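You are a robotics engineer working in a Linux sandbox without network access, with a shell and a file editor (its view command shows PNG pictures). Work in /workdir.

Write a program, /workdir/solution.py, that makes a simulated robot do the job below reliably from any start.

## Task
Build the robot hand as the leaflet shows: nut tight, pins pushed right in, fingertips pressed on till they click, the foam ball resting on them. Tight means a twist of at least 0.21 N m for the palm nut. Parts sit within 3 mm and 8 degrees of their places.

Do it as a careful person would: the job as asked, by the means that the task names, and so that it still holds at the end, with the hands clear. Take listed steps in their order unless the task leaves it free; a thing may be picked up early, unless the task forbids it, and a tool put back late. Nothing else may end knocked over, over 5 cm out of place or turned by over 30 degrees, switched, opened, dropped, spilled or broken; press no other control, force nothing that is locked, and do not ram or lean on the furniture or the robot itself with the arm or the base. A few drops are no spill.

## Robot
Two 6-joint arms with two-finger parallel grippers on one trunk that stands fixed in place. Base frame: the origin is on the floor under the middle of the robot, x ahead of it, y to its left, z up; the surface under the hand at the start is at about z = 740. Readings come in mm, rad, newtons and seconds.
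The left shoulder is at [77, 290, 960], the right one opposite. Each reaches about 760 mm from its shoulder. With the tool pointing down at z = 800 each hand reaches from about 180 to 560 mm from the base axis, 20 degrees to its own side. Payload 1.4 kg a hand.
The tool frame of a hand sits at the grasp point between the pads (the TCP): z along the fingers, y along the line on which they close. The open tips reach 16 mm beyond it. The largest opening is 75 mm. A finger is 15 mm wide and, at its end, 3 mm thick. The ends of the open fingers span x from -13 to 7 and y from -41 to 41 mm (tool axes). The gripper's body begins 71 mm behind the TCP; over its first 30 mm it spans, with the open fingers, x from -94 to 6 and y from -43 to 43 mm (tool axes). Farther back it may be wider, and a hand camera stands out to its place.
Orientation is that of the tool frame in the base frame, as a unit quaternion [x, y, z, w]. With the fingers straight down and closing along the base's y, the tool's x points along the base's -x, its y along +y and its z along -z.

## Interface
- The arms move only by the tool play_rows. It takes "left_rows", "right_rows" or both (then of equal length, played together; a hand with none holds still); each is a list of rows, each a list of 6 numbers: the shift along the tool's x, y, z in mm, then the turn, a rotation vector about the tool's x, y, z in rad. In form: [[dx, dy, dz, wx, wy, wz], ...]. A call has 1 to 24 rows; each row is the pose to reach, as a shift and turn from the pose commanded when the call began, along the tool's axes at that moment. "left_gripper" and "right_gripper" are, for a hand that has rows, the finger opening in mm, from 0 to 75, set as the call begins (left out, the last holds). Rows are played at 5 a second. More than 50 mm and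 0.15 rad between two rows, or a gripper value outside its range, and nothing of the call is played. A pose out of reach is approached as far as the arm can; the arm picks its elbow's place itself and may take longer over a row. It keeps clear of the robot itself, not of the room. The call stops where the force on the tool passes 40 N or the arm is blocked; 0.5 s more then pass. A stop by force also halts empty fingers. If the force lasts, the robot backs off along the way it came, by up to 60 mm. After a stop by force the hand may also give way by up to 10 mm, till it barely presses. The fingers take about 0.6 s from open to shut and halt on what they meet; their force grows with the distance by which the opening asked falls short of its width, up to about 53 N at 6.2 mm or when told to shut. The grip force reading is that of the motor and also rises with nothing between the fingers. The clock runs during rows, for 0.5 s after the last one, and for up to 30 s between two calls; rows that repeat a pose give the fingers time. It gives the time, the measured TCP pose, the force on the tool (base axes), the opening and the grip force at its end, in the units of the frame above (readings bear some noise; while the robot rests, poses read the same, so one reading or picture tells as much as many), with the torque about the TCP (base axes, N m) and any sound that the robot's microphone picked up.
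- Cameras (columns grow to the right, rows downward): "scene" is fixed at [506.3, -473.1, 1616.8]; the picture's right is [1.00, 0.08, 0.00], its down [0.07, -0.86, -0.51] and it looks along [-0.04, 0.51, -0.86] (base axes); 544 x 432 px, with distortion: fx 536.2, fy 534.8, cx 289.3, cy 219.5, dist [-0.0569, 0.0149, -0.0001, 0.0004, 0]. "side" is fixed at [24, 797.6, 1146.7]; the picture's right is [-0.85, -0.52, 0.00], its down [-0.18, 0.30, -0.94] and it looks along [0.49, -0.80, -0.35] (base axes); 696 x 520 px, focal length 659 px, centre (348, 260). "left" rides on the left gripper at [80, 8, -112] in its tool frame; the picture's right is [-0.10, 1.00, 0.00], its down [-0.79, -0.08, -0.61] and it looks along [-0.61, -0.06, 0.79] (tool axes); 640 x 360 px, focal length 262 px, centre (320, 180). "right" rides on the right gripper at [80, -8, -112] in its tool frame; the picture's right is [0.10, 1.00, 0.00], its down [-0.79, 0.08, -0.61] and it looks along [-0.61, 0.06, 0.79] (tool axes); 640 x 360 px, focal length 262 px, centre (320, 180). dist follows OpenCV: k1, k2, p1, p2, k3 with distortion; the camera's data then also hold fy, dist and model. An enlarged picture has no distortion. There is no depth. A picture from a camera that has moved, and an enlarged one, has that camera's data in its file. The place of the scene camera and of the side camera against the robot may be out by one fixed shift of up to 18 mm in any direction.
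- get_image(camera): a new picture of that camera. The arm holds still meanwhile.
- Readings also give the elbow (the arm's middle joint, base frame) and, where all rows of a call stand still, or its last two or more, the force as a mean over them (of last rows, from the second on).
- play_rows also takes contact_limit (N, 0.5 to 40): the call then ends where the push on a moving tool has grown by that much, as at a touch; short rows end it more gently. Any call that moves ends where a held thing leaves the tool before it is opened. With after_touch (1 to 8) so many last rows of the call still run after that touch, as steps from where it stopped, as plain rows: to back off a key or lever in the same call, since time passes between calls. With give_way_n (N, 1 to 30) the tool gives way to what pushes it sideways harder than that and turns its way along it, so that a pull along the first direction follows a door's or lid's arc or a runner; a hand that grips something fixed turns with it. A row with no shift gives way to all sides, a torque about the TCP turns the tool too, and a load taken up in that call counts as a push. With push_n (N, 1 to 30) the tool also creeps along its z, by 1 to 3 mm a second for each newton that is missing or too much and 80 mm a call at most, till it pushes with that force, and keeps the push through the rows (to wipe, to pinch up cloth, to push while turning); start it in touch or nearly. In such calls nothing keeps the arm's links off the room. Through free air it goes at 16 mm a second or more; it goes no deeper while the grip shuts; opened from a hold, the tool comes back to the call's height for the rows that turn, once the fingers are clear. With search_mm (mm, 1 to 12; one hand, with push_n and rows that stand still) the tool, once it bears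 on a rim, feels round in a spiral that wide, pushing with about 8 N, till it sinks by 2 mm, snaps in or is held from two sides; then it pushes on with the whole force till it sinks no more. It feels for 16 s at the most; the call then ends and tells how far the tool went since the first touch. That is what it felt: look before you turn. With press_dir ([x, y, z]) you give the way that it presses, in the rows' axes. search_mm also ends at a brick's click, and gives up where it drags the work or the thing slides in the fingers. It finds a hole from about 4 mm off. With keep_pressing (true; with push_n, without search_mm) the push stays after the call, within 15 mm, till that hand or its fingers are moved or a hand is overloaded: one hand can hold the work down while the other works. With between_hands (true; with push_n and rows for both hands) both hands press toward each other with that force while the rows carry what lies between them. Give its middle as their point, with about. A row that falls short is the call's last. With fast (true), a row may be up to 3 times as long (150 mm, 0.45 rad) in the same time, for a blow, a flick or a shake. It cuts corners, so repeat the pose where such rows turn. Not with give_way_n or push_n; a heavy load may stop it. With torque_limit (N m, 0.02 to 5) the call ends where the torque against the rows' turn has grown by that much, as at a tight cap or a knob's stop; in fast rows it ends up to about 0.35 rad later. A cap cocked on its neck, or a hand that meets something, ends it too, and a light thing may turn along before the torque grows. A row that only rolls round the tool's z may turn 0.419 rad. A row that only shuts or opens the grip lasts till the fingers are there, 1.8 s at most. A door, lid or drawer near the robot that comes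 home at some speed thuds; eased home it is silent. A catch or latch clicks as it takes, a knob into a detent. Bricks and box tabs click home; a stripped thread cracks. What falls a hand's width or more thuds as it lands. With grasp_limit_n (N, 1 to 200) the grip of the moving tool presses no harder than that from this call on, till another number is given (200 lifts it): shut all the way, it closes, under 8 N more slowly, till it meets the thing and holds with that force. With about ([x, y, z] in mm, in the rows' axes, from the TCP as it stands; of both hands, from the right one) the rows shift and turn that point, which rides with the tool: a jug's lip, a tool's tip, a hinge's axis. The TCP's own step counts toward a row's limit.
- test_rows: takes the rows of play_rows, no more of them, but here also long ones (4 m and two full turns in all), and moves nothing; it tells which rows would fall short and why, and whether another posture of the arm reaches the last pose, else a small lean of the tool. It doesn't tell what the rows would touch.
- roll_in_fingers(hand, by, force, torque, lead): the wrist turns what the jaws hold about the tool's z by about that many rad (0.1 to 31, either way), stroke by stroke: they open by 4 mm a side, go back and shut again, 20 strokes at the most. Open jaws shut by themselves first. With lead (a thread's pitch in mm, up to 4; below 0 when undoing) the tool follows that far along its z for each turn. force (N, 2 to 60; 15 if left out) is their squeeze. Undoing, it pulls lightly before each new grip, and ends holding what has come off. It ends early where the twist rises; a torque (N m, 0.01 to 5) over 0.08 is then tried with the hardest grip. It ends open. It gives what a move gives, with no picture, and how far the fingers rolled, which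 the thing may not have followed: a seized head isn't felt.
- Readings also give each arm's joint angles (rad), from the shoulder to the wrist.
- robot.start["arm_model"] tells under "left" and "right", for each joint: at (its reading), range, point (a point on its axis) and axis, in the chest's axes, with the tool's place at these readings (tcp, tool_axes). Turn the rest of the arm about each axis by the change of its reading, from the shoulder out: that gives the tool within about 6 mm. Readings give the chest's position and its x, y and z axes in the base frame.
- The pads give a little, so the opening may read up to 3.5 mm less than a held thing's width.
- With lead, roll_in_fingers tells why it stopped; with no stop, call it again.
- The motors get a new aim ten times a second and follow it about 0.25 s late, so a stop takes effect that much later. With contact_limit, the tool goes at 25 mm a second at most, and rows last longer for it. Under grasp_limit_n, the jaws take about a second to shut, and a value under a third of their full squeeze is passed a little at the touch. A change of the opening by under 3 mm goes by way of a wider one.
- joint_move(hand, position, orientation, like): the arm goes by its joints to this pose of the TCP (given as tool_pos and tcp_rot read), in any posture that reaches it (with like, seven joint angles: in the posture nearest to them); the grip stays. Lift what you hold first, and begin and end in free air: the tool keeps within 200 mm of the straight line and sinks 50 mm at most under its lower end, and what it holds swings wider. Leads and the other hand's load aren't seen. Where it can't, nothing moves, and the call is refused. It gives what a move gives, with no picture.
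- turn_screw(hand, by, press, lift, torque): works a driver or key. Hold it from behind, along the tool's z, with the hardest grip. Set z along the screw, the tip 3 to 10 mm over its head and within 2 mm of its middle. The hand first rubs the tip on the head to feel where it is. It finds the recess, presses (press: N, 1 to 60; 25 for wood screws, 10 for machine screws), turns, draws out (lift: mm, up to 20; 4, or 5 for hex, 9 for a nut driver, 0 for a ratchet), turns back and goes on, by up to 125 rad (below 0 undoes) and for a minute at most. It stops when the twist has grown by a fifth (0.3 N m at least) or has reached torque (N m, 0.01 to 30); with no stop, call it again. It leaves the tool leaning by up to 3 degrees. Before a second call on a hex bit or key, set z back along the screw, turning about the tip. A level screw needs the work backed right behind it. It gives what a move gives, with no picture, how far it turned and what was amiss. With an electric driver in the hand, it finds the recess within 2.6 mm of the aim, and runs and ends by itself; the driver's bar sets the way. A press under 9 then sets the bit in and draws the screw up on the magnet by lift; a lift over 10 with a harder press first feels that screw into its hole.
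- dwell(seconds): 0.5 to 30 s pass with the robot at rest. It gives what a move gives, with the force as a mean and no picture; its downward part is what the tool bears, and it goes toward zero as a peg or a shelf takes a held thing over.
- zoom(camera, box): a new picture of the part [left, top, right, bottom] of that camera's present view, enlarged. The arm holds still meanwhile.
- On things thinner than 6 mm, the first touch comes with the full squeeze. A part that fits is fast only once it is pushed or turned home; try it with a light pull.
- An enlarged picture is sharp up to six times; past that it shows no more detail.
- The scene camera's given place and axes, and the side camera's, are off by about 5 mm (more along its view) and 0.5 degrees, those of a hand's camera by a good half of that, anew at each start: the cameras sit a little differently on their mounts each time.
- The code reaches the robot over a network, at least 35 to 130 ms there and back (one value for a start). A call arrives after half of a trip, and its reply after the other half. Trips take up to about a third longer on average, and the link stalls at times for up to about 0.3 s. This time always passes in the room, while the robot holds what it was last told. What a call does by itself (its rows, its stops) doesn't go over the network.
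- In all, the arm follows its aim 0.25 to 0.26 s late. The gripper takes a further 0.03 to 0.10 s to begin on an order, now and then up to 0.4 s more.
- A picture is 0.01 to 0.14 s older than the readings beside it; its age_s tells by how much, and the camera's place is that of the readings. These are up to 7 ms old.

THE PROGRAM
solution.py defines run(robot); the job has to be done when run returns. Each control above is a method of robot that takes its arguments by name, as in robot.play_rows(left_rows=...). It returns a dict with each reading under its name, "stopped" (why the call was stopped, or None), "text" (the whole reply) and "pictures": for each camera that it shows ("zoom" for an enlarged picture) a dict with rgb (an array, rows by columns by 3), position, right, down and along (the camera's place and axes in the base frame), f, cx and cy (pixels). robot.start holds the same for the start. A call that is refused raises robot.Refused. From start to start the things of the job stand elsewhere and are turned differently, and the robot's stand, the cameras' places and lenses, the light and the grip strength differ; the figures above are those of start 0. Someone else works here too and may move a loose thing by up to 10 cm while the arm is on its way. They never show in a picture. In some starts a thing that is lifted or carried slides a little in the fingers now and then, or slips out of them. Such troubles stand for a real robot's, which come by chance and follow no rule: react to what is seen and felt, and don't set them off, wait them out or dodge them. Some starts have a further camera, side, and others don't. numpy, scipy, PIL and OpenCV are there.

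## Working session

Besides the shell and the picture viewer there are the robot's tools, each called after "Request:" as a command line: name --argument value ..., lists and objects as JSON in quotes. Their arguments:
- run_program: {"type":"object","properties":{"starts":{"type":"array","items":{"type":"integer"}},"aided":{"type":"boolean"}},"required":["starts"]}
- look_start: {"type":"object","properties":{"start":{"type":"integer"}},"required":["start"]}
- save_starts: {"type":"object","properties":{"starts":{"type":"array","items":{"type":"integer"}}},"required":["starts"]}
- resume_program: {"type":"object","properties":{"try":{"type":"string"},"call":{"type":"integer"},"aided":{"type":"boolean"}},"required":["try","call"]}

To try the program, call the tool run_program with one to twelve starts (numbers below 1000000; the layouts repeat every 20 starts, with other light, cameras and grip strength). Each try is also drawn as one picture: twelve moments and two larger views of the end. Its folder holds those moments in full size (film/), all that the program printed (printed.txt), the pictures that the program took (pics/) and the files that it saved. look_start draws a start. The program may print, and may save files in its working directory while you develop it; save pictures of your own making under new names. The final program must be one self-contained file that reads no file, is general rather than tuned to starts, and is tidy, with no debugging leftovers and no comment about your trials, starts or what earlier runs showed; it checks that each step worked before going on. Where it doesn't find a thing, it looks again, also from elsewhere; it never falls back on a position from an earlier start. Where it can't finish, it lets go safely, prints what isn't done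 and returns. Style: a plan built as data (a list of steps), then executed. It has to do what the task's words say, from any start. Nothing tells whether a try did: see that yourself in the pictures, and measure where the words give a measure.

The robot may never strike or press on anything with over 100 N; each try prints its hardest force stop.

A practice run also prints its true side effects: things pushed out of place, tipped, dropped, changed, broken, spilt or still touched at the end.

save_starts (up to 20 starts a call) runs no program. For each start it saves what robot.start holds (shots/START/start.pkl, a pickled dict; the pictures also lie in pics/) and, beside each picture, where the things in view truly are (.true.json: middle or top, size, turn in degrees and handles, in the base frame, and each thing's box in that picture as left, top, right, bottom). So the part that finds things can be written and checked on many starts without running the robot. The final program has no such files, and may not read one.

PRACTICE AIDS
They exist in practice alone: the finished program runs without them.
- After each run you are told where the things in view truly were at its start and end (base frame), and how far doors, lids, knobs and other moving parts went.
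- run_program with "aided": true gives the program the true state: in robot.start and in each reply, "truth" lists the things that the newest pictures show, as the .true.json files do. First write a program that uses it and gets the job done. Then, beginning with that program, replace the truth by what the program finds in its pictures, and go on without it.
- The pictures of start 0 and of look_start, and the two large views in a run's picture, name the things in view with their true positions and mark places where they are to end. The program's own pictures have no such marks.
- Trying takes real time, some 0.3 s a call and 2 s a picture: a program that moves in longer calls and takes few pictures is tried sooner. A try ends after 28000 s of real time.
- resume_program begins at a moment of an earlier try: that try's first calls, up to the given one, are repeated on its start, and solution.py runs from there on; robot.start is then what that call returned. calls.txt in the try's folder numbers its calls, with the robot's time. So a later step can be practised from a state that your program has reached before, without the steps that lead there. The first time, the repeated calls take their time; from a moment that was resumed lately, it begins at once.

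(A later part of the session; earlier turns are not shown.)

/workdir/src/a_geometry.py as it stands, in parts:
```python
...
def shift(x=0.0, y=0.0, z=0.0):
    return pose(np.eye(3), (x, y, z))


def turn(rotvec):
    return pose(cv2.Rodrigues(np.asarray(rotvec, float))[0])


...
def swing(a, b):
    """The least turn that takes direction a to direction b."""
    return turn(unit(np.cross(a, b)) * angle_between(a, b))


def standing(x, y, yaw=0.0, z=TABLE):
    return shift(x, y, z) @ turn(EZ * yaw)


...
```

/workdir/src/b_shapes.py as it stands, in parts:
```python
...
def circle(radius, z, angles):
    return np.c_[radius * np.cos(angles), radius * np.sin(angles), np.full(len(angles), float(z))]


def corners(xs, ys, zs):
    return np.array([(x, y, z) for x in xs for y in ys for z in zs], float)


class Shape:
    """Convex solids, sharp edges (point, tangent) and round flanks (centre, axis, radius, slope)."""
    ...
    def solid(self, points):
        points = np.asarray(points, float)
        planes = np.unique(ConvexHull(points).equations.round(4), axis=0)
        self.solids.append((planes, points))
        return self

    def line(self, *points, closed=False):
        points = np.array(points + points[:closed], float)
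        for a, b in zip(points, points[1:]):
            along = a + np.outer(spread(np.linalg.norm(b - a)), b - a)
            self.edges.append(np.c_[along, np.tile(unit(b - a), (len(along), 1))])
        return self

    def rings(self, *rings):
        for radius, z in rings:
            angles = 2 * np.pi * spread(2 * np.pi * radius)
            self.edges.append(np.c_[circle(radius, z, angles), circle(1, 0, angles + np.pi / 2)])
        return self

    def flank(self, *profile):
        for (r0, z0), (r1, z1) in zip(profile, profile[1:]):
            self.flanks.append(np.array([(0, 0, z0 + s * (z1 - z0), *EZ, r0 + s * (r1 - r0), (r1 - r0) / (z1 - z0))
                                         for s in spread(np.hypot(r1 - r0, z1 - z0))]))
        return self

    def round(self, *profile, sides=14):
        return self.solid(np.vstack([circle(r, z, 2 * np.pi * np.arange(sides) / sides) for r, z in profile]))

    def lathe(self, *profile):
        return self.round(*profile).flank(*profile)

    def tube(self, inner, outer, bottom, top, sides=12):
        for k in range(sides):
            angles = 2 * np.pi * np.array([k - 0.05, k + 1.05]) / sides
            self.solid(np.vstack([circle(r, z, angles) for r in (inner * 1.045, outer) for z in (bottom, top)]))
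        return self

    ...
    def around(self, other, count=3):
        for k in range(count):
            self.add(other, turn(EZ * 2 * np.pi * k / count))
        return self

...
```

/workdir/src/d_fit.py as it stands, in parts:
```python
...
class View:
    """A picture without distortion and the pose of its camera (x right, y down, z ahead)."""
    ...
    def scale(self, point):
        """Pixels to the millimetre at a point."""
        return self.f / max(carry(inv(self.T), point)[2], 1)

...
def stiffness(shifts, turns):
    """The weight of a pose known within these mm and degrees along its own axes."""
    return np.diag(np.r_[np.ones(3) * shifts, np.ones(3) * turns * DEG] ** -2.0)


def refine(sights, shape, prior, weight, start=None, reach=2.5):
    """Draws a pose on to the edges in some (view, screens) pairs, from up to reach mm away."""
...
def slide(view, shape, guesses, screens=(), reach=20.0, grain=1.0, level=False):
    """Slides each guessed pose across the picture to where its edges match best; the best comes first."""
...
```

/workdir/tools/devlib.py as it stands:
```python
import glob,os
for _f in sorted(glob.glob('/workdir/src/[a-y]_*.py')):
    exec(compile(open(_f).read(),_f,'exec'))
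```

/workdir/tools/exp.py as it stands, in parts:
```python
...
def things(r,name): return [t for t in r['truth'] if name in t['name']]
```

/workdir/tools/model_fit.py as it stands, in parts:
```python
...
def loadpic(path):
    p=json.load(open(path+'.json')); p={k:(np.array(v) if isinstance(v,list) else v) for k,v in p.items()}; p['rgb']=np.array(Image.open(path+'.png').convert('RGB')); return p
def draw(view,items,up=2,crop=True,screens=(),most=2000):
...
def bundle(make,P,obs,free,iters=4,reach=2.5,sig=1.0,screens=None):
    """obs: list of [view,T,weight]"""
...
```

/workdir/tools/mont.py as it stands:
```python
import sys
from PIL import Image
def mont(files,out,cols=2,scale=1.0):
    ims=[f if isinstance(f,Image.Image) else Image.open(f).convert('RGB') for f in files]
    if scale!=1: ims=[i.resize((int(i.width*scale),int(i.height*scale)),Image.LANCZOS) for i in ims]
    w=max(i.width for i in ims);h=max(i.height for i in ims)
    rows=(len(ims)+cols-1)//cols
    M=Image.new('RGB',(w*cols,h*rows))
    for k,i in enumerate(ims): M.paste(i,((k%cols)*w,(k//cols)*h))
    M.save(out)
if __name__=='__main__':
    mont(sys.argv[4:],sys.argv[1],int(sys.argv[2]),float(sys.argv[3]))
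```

View /workdir/v/a.png

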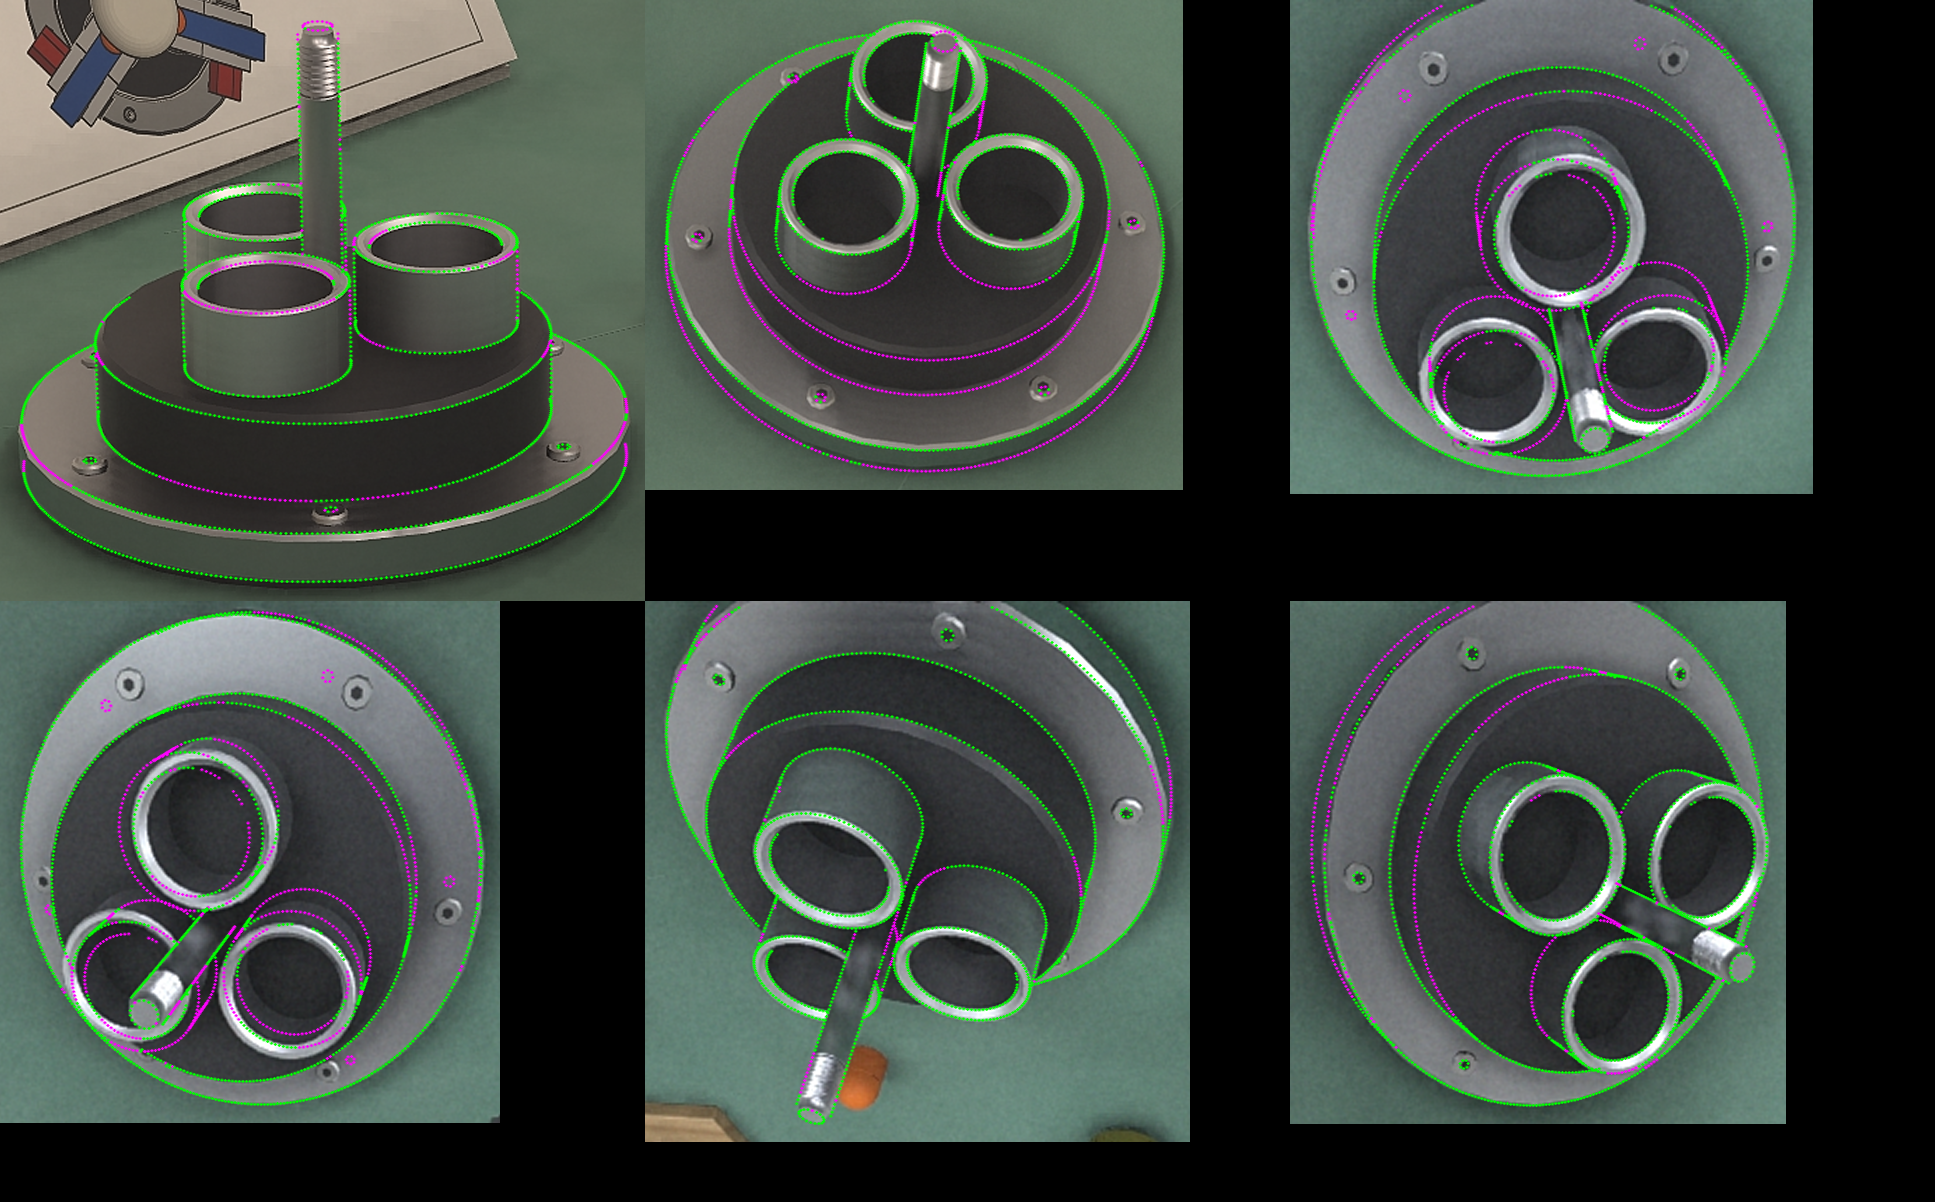

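```bash
cd /workdir; export OMP_NUM_THREADS=1 OPENBLAS_NUM_THREADS=1; cat >> tools/model_fit.py <<'E'
def init_hand(v,sh,T0,reach=40,scr=(),W=None,yaws=(0,),grain=1.5):
    W=stiffness(10,5) if W is None else W
    T=slide(v,sh,[T0],scr,reach=reach,grain=grain)[0]
    c=v.T[:3,3]; T=shift(*c)@swing(T0[:3,3]-c,T[:3,3]-c)@shift(*-c)@T0; T=slide(v,sh,[T@turn(EZ*y*DEG) for y in yaws],scr,reach=8,grain=grain*.7)[0]
    return refine([(v,scr)],sh,T,W,reach=3*grain)
E
cat > tools/fit_base.py <<'E'
from model_fit import *
def make(fr,fz,dr,dz,ch,cr,co,ci,cz,sr,sz,st,br,bz,bw,ciz,fb):
    s=Shape().round((fr,0),(fr,fz),sides=24).rings((fr,fz-.5),(fr,fb)).round((dr,fz),(dr,dz-ch),(dr-ch,dz),sides=24).rings((dr,fz),(dr,dz-ch)).flank((dr,fz),(dr,dz-ch))
    s.around(Shape().add(Shape().tube(ci,co,dz,cz-1).rings((ci,ciz),(co,cz),(co,dz)).flank((co,dz),(co,cz)),shift(cr)))
    s.lathe((sr,dz),(sr,sz-1.2)).rings((st,sz))
    s.around(Shape().add(Shape().rings((bw,bz)),turn(EZ*np.pi/6)@shift(br)),6)
    return s
P=dict(fr=61.8,fz=12,dr=46.3,dz=30,ch=2,cr=23,co=16.6,ci=13.45,cz=47.7,sr=4,sz=93,st=2.9,br=54.5,bz=13.5,bw=1.2,ciz=47,fb=1.5)
sh=make(**P); obs=[]
for n in('008','013'):
    v=View(loadpic(f'runs/002_start0/pics/{n}_zoom')); T=slide(v,sh,[standing(560,70,-23*DEG)],reach=25)[0]; obs.append([v,T,stiffness(10,.5)])
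for s in (4,16,14):
  log=pickle.load(open(f'runs/004_start{s}/log.pkl','rb'))
  for e in log:
    if e['tag']=='wrist base':
        t=things(e,'wrist base')[0]
        v=View(e['pic']); T0=standing(*t['centre'][:2],(t['yaw']+90)*DEG); f=init_hand(v,sh,T0,yaws=(-6,-3,0,3,6)); print(round(f.score,2),end=' ')
        if f.score>.5: obs.append([v,f.T,stiffness(10,5)])
sh=bundle(make,P,obs,[k for k in P if k not in('cr','dz')],iters=6,reach=1.5)
print(obs[0][1][:3,3],obs[1][1][:3,3])
E
time python3 tools/fit_base.py
cat > tools/fit_plate.py <<'E'
from model_fit import *
def make(t,w,x0,x1,h,hr,mr,cr,ix,iy,xm,pz,pr,kw,kz0,kz1,kt,hub,w2,wi):
    a=Shape().solid(corners((0,x1),(-w2,w2),(0,t))).solid(corners((x0,x1),(-w,w),(t,h)))
    xi=np.sqrt(hub**2-wi**2)
    for z in (0,t): a.line((xi,-wi,z),(x1,-w2,z),(x1,w2,z),(xi,wi,z))
    a.line((x0,-w,h),(x1,-w,h),(x1,w,h),(x0,w,h),closed=True).line((xm-ix,-iy,h),(xm+ix,-iy,h),(xm+ix,iy,h),(xm-ix,iy,h),closed=True)
    for x in(x0,x1):
        for y in(-w,w): a.line((x,y,t),(x,y,h))
    a.add(Shape().rings((mr,t)),shift(cr))
    a.add(Shape().rings((pr,w)),shift(xm,0,pz)@turn(EX*np.pi/2))
    a.line((xm-kw,w+kt,kz0),(xm+kw,w+kt,kz0),(xm+kw,w+kt,kz1),(xm-kw,w+kt,kz1),closed=True)
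    return Shape().around(a).rings((hr,t))
P=dict(t=7,w=13.5,x0=39,x1=68,h=31,hr=4.5,mr=4,cr=23,ix=9,iy=8,xm=54,pz=19,pr=4,kw=7.5,kz0=11,kz1=26,kt=1.5,hub=18,w2=13.5,wi=13.5)
sh=make(**P); obs=[]
def T_of(t): return standing(*t['centre'][:2],(t['yaw']+90)*DEG)@shift(-11.3)
v=View(loadpic(f'runs/002_start0/pics/009_zoom')); T=slide(v,sh,[T_of(dict(centre=[326,248],yaw=83))],reach=25)[0]; obs.append([v,T,stiffness(10,.5)])
log=pickle.load(open(f'runs/004_start4/log.pkl','rb'))
for e in log:
    if e['tag']=='plate':
        v=View(e['pic']); f=init_hand(v,sh,T_of(things(e,'plate')[0]),yaws=(-6,-3,0,3,6)); print(round(f.score,2),end=' ')
        obs.append([v,f.T,stiffness(10,5)])
sh=bundle(make,P,obs,[k for k in P if k not in('cr','hub')],iters=12,reach=2.5)
mont([draw(o[0],[(sh,o[1])],up=u) for o,u in zip(obs[:4],[1.5,2.4,2.4,2.4,2,2])],'v/a.png',2)
E
time python3 tools/fit_plate.py
```

```text
0.69 0.71 0.72 0.67 0.7 0.68 0.72 0.71 0.71 0.66 0.71 0.7 0.67 0.66 0.69 0.67 0.69 0.68 0.69 0.68 0.67 0.66 0.69 0.67 0.7 0.74 0.7 0.72 0.7 0.71 0.7 0.73 0.71 0.69 0.71 0.71 0.69 0.66 0.35 0.48 0.61 0.63 0.63 0.65 0.63 0.65 0.65 0.63 0.67 0.68 0.66 0.62 0.66 0.65 0.65 0.66 0.65 0.62 0.65 0.64 0.63 0.61 0.67 0.68 0.68 0.66 0.65 0.66 0.63 0.67 0.67 0.66 fr=60.96(0.02) fz=11.97(0.03) dr=45.83(0.02) ch=2.25(0.03) co=16.52(0.01) ci=13.20(0.01) cz=46.86(0.03) sr=3.97(0.01) sz=92.71(0.05) st=2.96(0.03) br=54.01(0.04) bz=13.49(0.05) bw=1.12(0.02) ciz=45.97(0.03) fb=1.30(0.04)
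scores [0.68 0.69 0.72 0.75 0.78 0.71 0.76 0.74 0.78 0.77 0.76 0.73 0.78 0.76
 0.71 0.68 0.75 0.74 0.76 0.74 0.76 0.75 0.74 0.71 0.75 0.68 0.75 0.76
 0.74 0.78 0.76 0.75 0.74 0.78 0.76 0.74 0.77 0.77 0.74 0.69 0.68 0.67
 0.68 0.7  0.69 0.65 0.7  0.69 0.69 0.72 0.72 0.66 0.72 0.71 0.71 0.72
 0.7  0.69 0.71 0.7  0.69 0.63 0.7  0.71 0.75 0.72 0.72 0.7  0.71 0.71
 0.73 0.71]
[556.60041012  73.74643642 745.72195703] [554.98607083  77.38541608 750.35107735]
0.47 0.41 0.44 0.45 0.44 t=7.18(0.08) w=14.43(0.04) x0=39.05(0.11) x1=66.96(0.18) h=30.37(0.11) hr=4.34(0.08) mr=3.88(0.05) ix=9.32(0.05) iy=7.34(0.04) xm=52.94(0.14) pz=20.84(0.19) pr=3.67(0.11) kw=7.02(0.07) kz0=7.23(0.19) kz1=27.65(0.21) kt=0.22(0.06) w2=14.53(0.07) wi=14.53(0.06)
scores [0.76 0.77 0.7  0.74 0.81 0.74]
real	0m17.100s
user	0m16.132s
sys	0m0.489s

real	0m3.338s
user	0m3.113s
sys	0m0.138s
```

View /workdir/v/a.png

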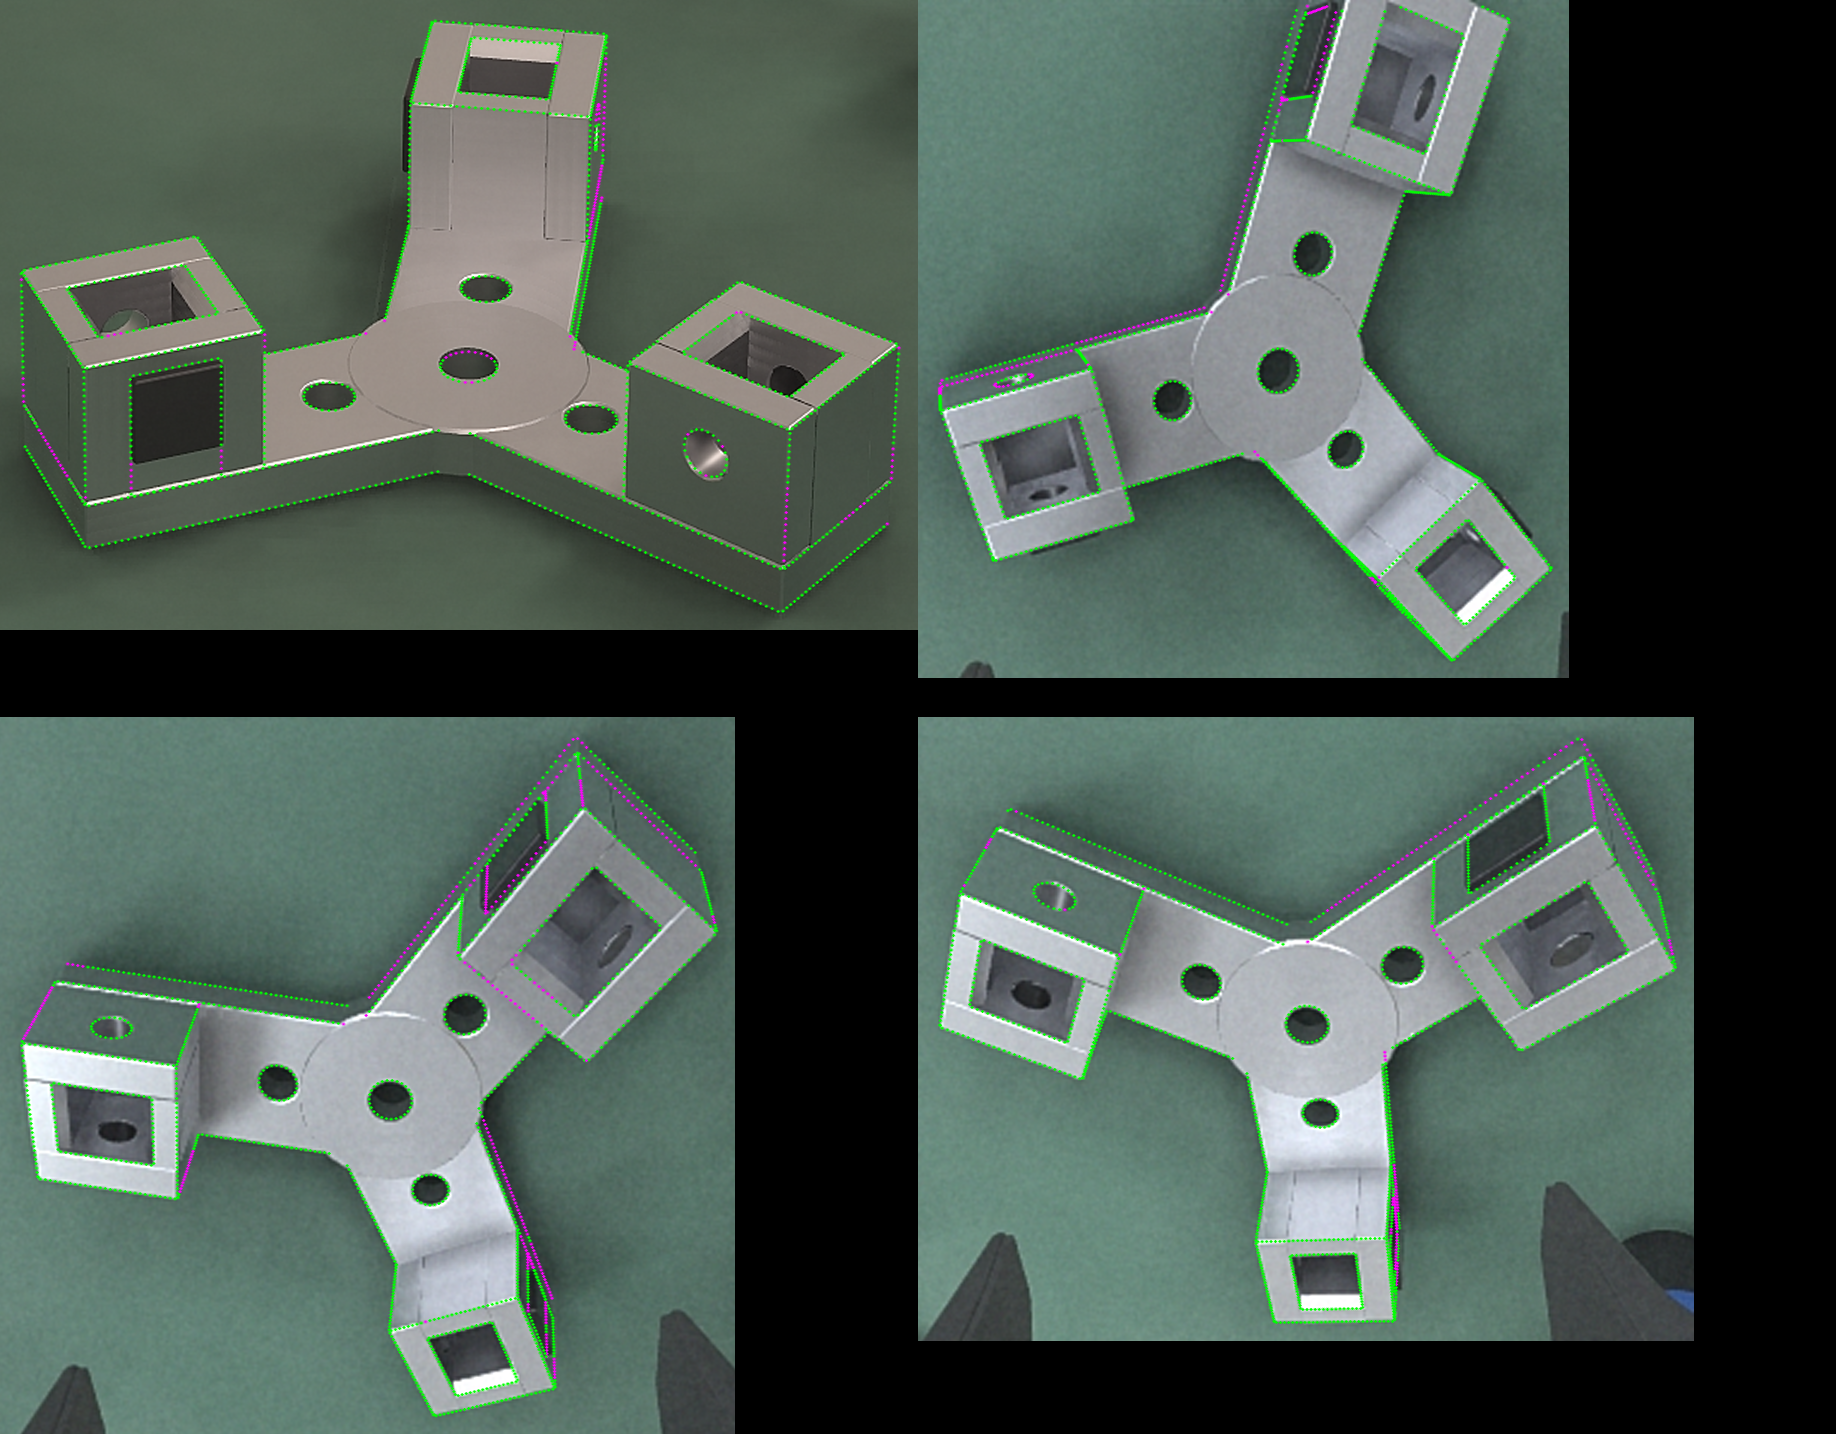

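```bash
cd /workdir; export OMP_NUM_THREADS=1 OPENBLAS_NUM_THREADS=1; cat > tools/fit_small.py <<'E'
from model_fit import *
log=pickle.load(open(f'runs/004_start4/log.pkl','rb')); ims=[]
def doit(make,P,fixed,side,tag,T_of,k=0,reach=1.5,yaws=(0,)):
    sh=make(**P); obs=[]
    for n,t in side:
        v=View(loadpic(f'runs/002_start0/pics/{n}_zoom')); T=slide(v,sh,[T_of(t)],reach=15,grain=.6)[0]; obs.append([v,T,stiffness(3,.5)])
    for e in log:
        if e['tag']==tag:
            v=View(e['pic']); f=init_hand(v,sh,T_of(things(log[0],tag)[k]),reach=25,grain=.8,yaws=yaws); print(round(f.score,2),end=' ')
            obs.append([v,f.T,stiffness(10,5)])
    sh=bundle(make,P,obs,[k for k in P if k not in fixed],iters=12,reach=reach)
    for o in obs[:1]+obs[-3:]: ims.append(draw(o[0],[(sh,o[1])],up=8/o[0].scale(o[1][:3,3])))
def motor(r,h,b0,b1,g0,br,sr,sh,st,c,tc):
    return Shape().lathe((r,c),(r,h-tc)).rings((r,c),(br,b0),(br,b1),(r,g0),(r,h-tc),(sr,h),(st,sh)).lathe((sr,h),(sr,sh-1.3),(st,sh))
doit(motor,dict(r=12.5,h=42,b0=20,b1=27,g0=30,br=12.8,sr=3,sh=49,st=1.8,c=.8,tc=.5),['sh'],[('011',dict(centre=[309,103])),('012',dict(centre=[538,376]))],'motor',lambda t:standing(*t['centre'][:2]))
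def nut(r,h,hr,c,tc,tr):
    return Shape().lathe((r,c),(r,h-tc)).rings((r,c),(tr,h-tc),(hr,h))
doit(nut,dict(r=14,h=14,hr=4.4,c=.8,tc=.5,tr=13.7),['h'],[('012',dict(centre=[418,434]))],'nut',lambda t:standing(*t['centre'][:2]))
def pin(R,h,r,L,c,tr):
    a=np.arange(6)*np.pi/3; s=Shape().solid(np.vstack([circle(R,z,a) for z in(-h,0)]))
    for z in(-h,0): s.line(*circle(R,z,a),closed=True)
    for p,q in zip(circle(R,-h,a),circle(R,0,a)): s.line(p,q)
    return Shape().add(s.lathe((r,0),(r,L-c),(tr,L)).rings((tr,L)),turn(EY*np.pi/2)@turn(EZ*np.pi/2))
doit(pin,dict(R=9.2,h=18,r=3,L=26,c=1.5,tr=1.5),[],[('011',dict(centre=[338,3],yaw=-55)),('011',dict(centre=[290,-61],yaw=-111)),('011',dict(centre=[314,-139],yaw=-114))],'pin',lambda t:standing(*t['centre'][:2],(t['yaw']+90)*DEG,748)@shift(-4),k=1,yaws=(-5,0,5),reach=2.5)
def tip(r,z,h,c):
    a=np.linspace(0,np.pi/2*.97,9)
    return Shape().lathe((r,c),*zip(r*np.cos(a),z+(h-z)*np.sin(a))).rings((r,c))
doit(tip,dict(r=8,z=13,h=21,c=0.0),['c'],[('011',dict(centre=[442,-119])),('011',dict(centre=[328,-187])),('008',dict(centre=[536,-41])),('010',dict(centre=[442,-119]))],'none',lambda t:standing(*t['centre'][:2]))
mont(ims,'v/a.png',4)
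E
python3 tools/fit_small.py
cat > tools/fit_finger.py <<'E'
from model_fit import *
def make(w,tx,tz,ex,ez,e2x,e2z,ax,top,bx,bz,cx,dx,dz,px,pr,pz,rx,rz,rr,tz2):
    out=[(tx,0),(tx,tz),(ex,ez),(e2x,e2z),(ax,top),(bx,top),(bx,bz),(cx,bz),(dx,dz),(-tx,tz2),(-tx,0)]
    s=Shape()
    for y in(-w,w): s.line(*[(x,y,z) for x,z in out],closed=True)
    for x,z in out: s.line((x,-w,z),(x,w,z))
    for idx in((0,1,9,10),(1,2,8,9),(2,3,4,5,6,7,8)): s.solid([(out[i][0],y,out[i][1]) for i in idx for y in(-w,w)])
    s.add(Shape().lathe((pr,top),(pr,pz-1)).rings((pr,top),(pr-1,pz)),shift(px))
    s.add(Shape().rings((rr,-w-.3),(rr,w+.3)),shift(rx,0,rz)@turn(EX*np.pi/2))
    return s
P=dict(w=6.5,tx=7,tz=27,ex=19,ez=58,e2x=17,e2z=64,ax=-27,top=87,bx=-43,bz=79,cx=-35,dx=3,dz=56,px=-36,pr=3,pz=95,rx=12,rz=59,rr=5,tz2=28)
sh=make(**P); obs=[]
def T_of(t): return standing(*t['centre'][:2],t['yaw']*DEG,795.4)@turn(-EY*2*DEG)@shift(12,0,-47.5)
def hold(T): return Shape().add(Shape().solid(corners((-13,13),(-13,13),(0,21))),T)
fs=[dict(centre=c,yaw=10) for c in([526,-141],[536,-200],[546,-259])]
for n,t in(('010',fs[0]),('014',fs[2]),('014',fs[1])):
    v=View(loadpic(f'runs/002_start0/pics/{n}_zoom')); T=slide(v,sh,[T_of(t)],[hold(T_of(t))],reach=10)[0]; obs.append([v,T,stiffness(3,.5),[hold(T)]])
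log=pickle.load(open(f'runs/004_start4/log.pkl','rb'))
for e in log:
    if e['tag']=='robot finger':
        T=T_of(things(log[0],'robot finger')[2]); v=View(e['pic']); f=init_hand(v,Shape().add(sh).solid(corners((-13,13),(-13,13),(-1,21))),T,yaws=(-3,0,3),reach=25,W=stiffness(5,2)); print(round(f.score,2),end=' ')
        obs.append([v,f.T,stiffness(5,3),[hold(f.T)]])
sh=bundle(make,P,obs,[k for k in P if k not in('pz',)],iters=16,reach=3)
mont([draw(o[0],[(sh,o[1])],up=6/o[0].scale(o[1][:3,3]),screens=o[3]) for o in obs],'v/b.png',3)
E
python3 tools/fit_finger.py
```

```text
0.66 0.63 0.22 r=12.96(0.04) h=42.10(0.13) b0=20.80(0.12) b1=26.99(0.11) g0=29.82(0.11) br=13.27(0.05) sr=2.94(0.04) st=1.78(0.07) c=0.55(0.18) tc=0.76(0.10)
scores [0.8  0.8  0.69 0.72 0.82]
0.69 0.57 0.63 r=14.05(0.08) hr=4.29(0.05) c=0.64(0.16) tc=0.53(0.08) tr=13.98(0.08)
scores [0.7  0.71 0.72 0.73]
0.54 0.52 0.49 R=9.13(0.05) h=15.69(0.10) r=2.74(0.05) L=26.32(0.18) c=0.91(0.91) tr=2.89(0.14)
scores [0.66 0.74 0.77 0.58 0.7  0.72]
r=8.03(0.04) z=12.36(0.40) h=20.86(0.18)
scores [0.95 0.94 0.95 0.95]
0.43 0.56 0.55 0.6 0.5 0.5 w=6.99(0.03) tx=7.46(0.09) tz=27.36(0.51) ex=22.06(0.19) ez=56.81(0.45) e2x=21.99(0.20) e2z=57.88(0.30) ax=-22.84(0.24) top=87.24(0.16) bx=-39.33(0.24) bz=79.72(0.19) cx=-39.32(0.24) dx=5.73(0.22) dz=53.42(0.26) px=-31.20(0.26) pr=2.83(0.06) rx=12.60(0.17) rz=55.74(0.26) rr=6.08(0.07) tz2=23.80(0.35)
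scores [0.7  0.71 0.75 0.66 0.64 0.54 0.71 0.69 0.67]
```

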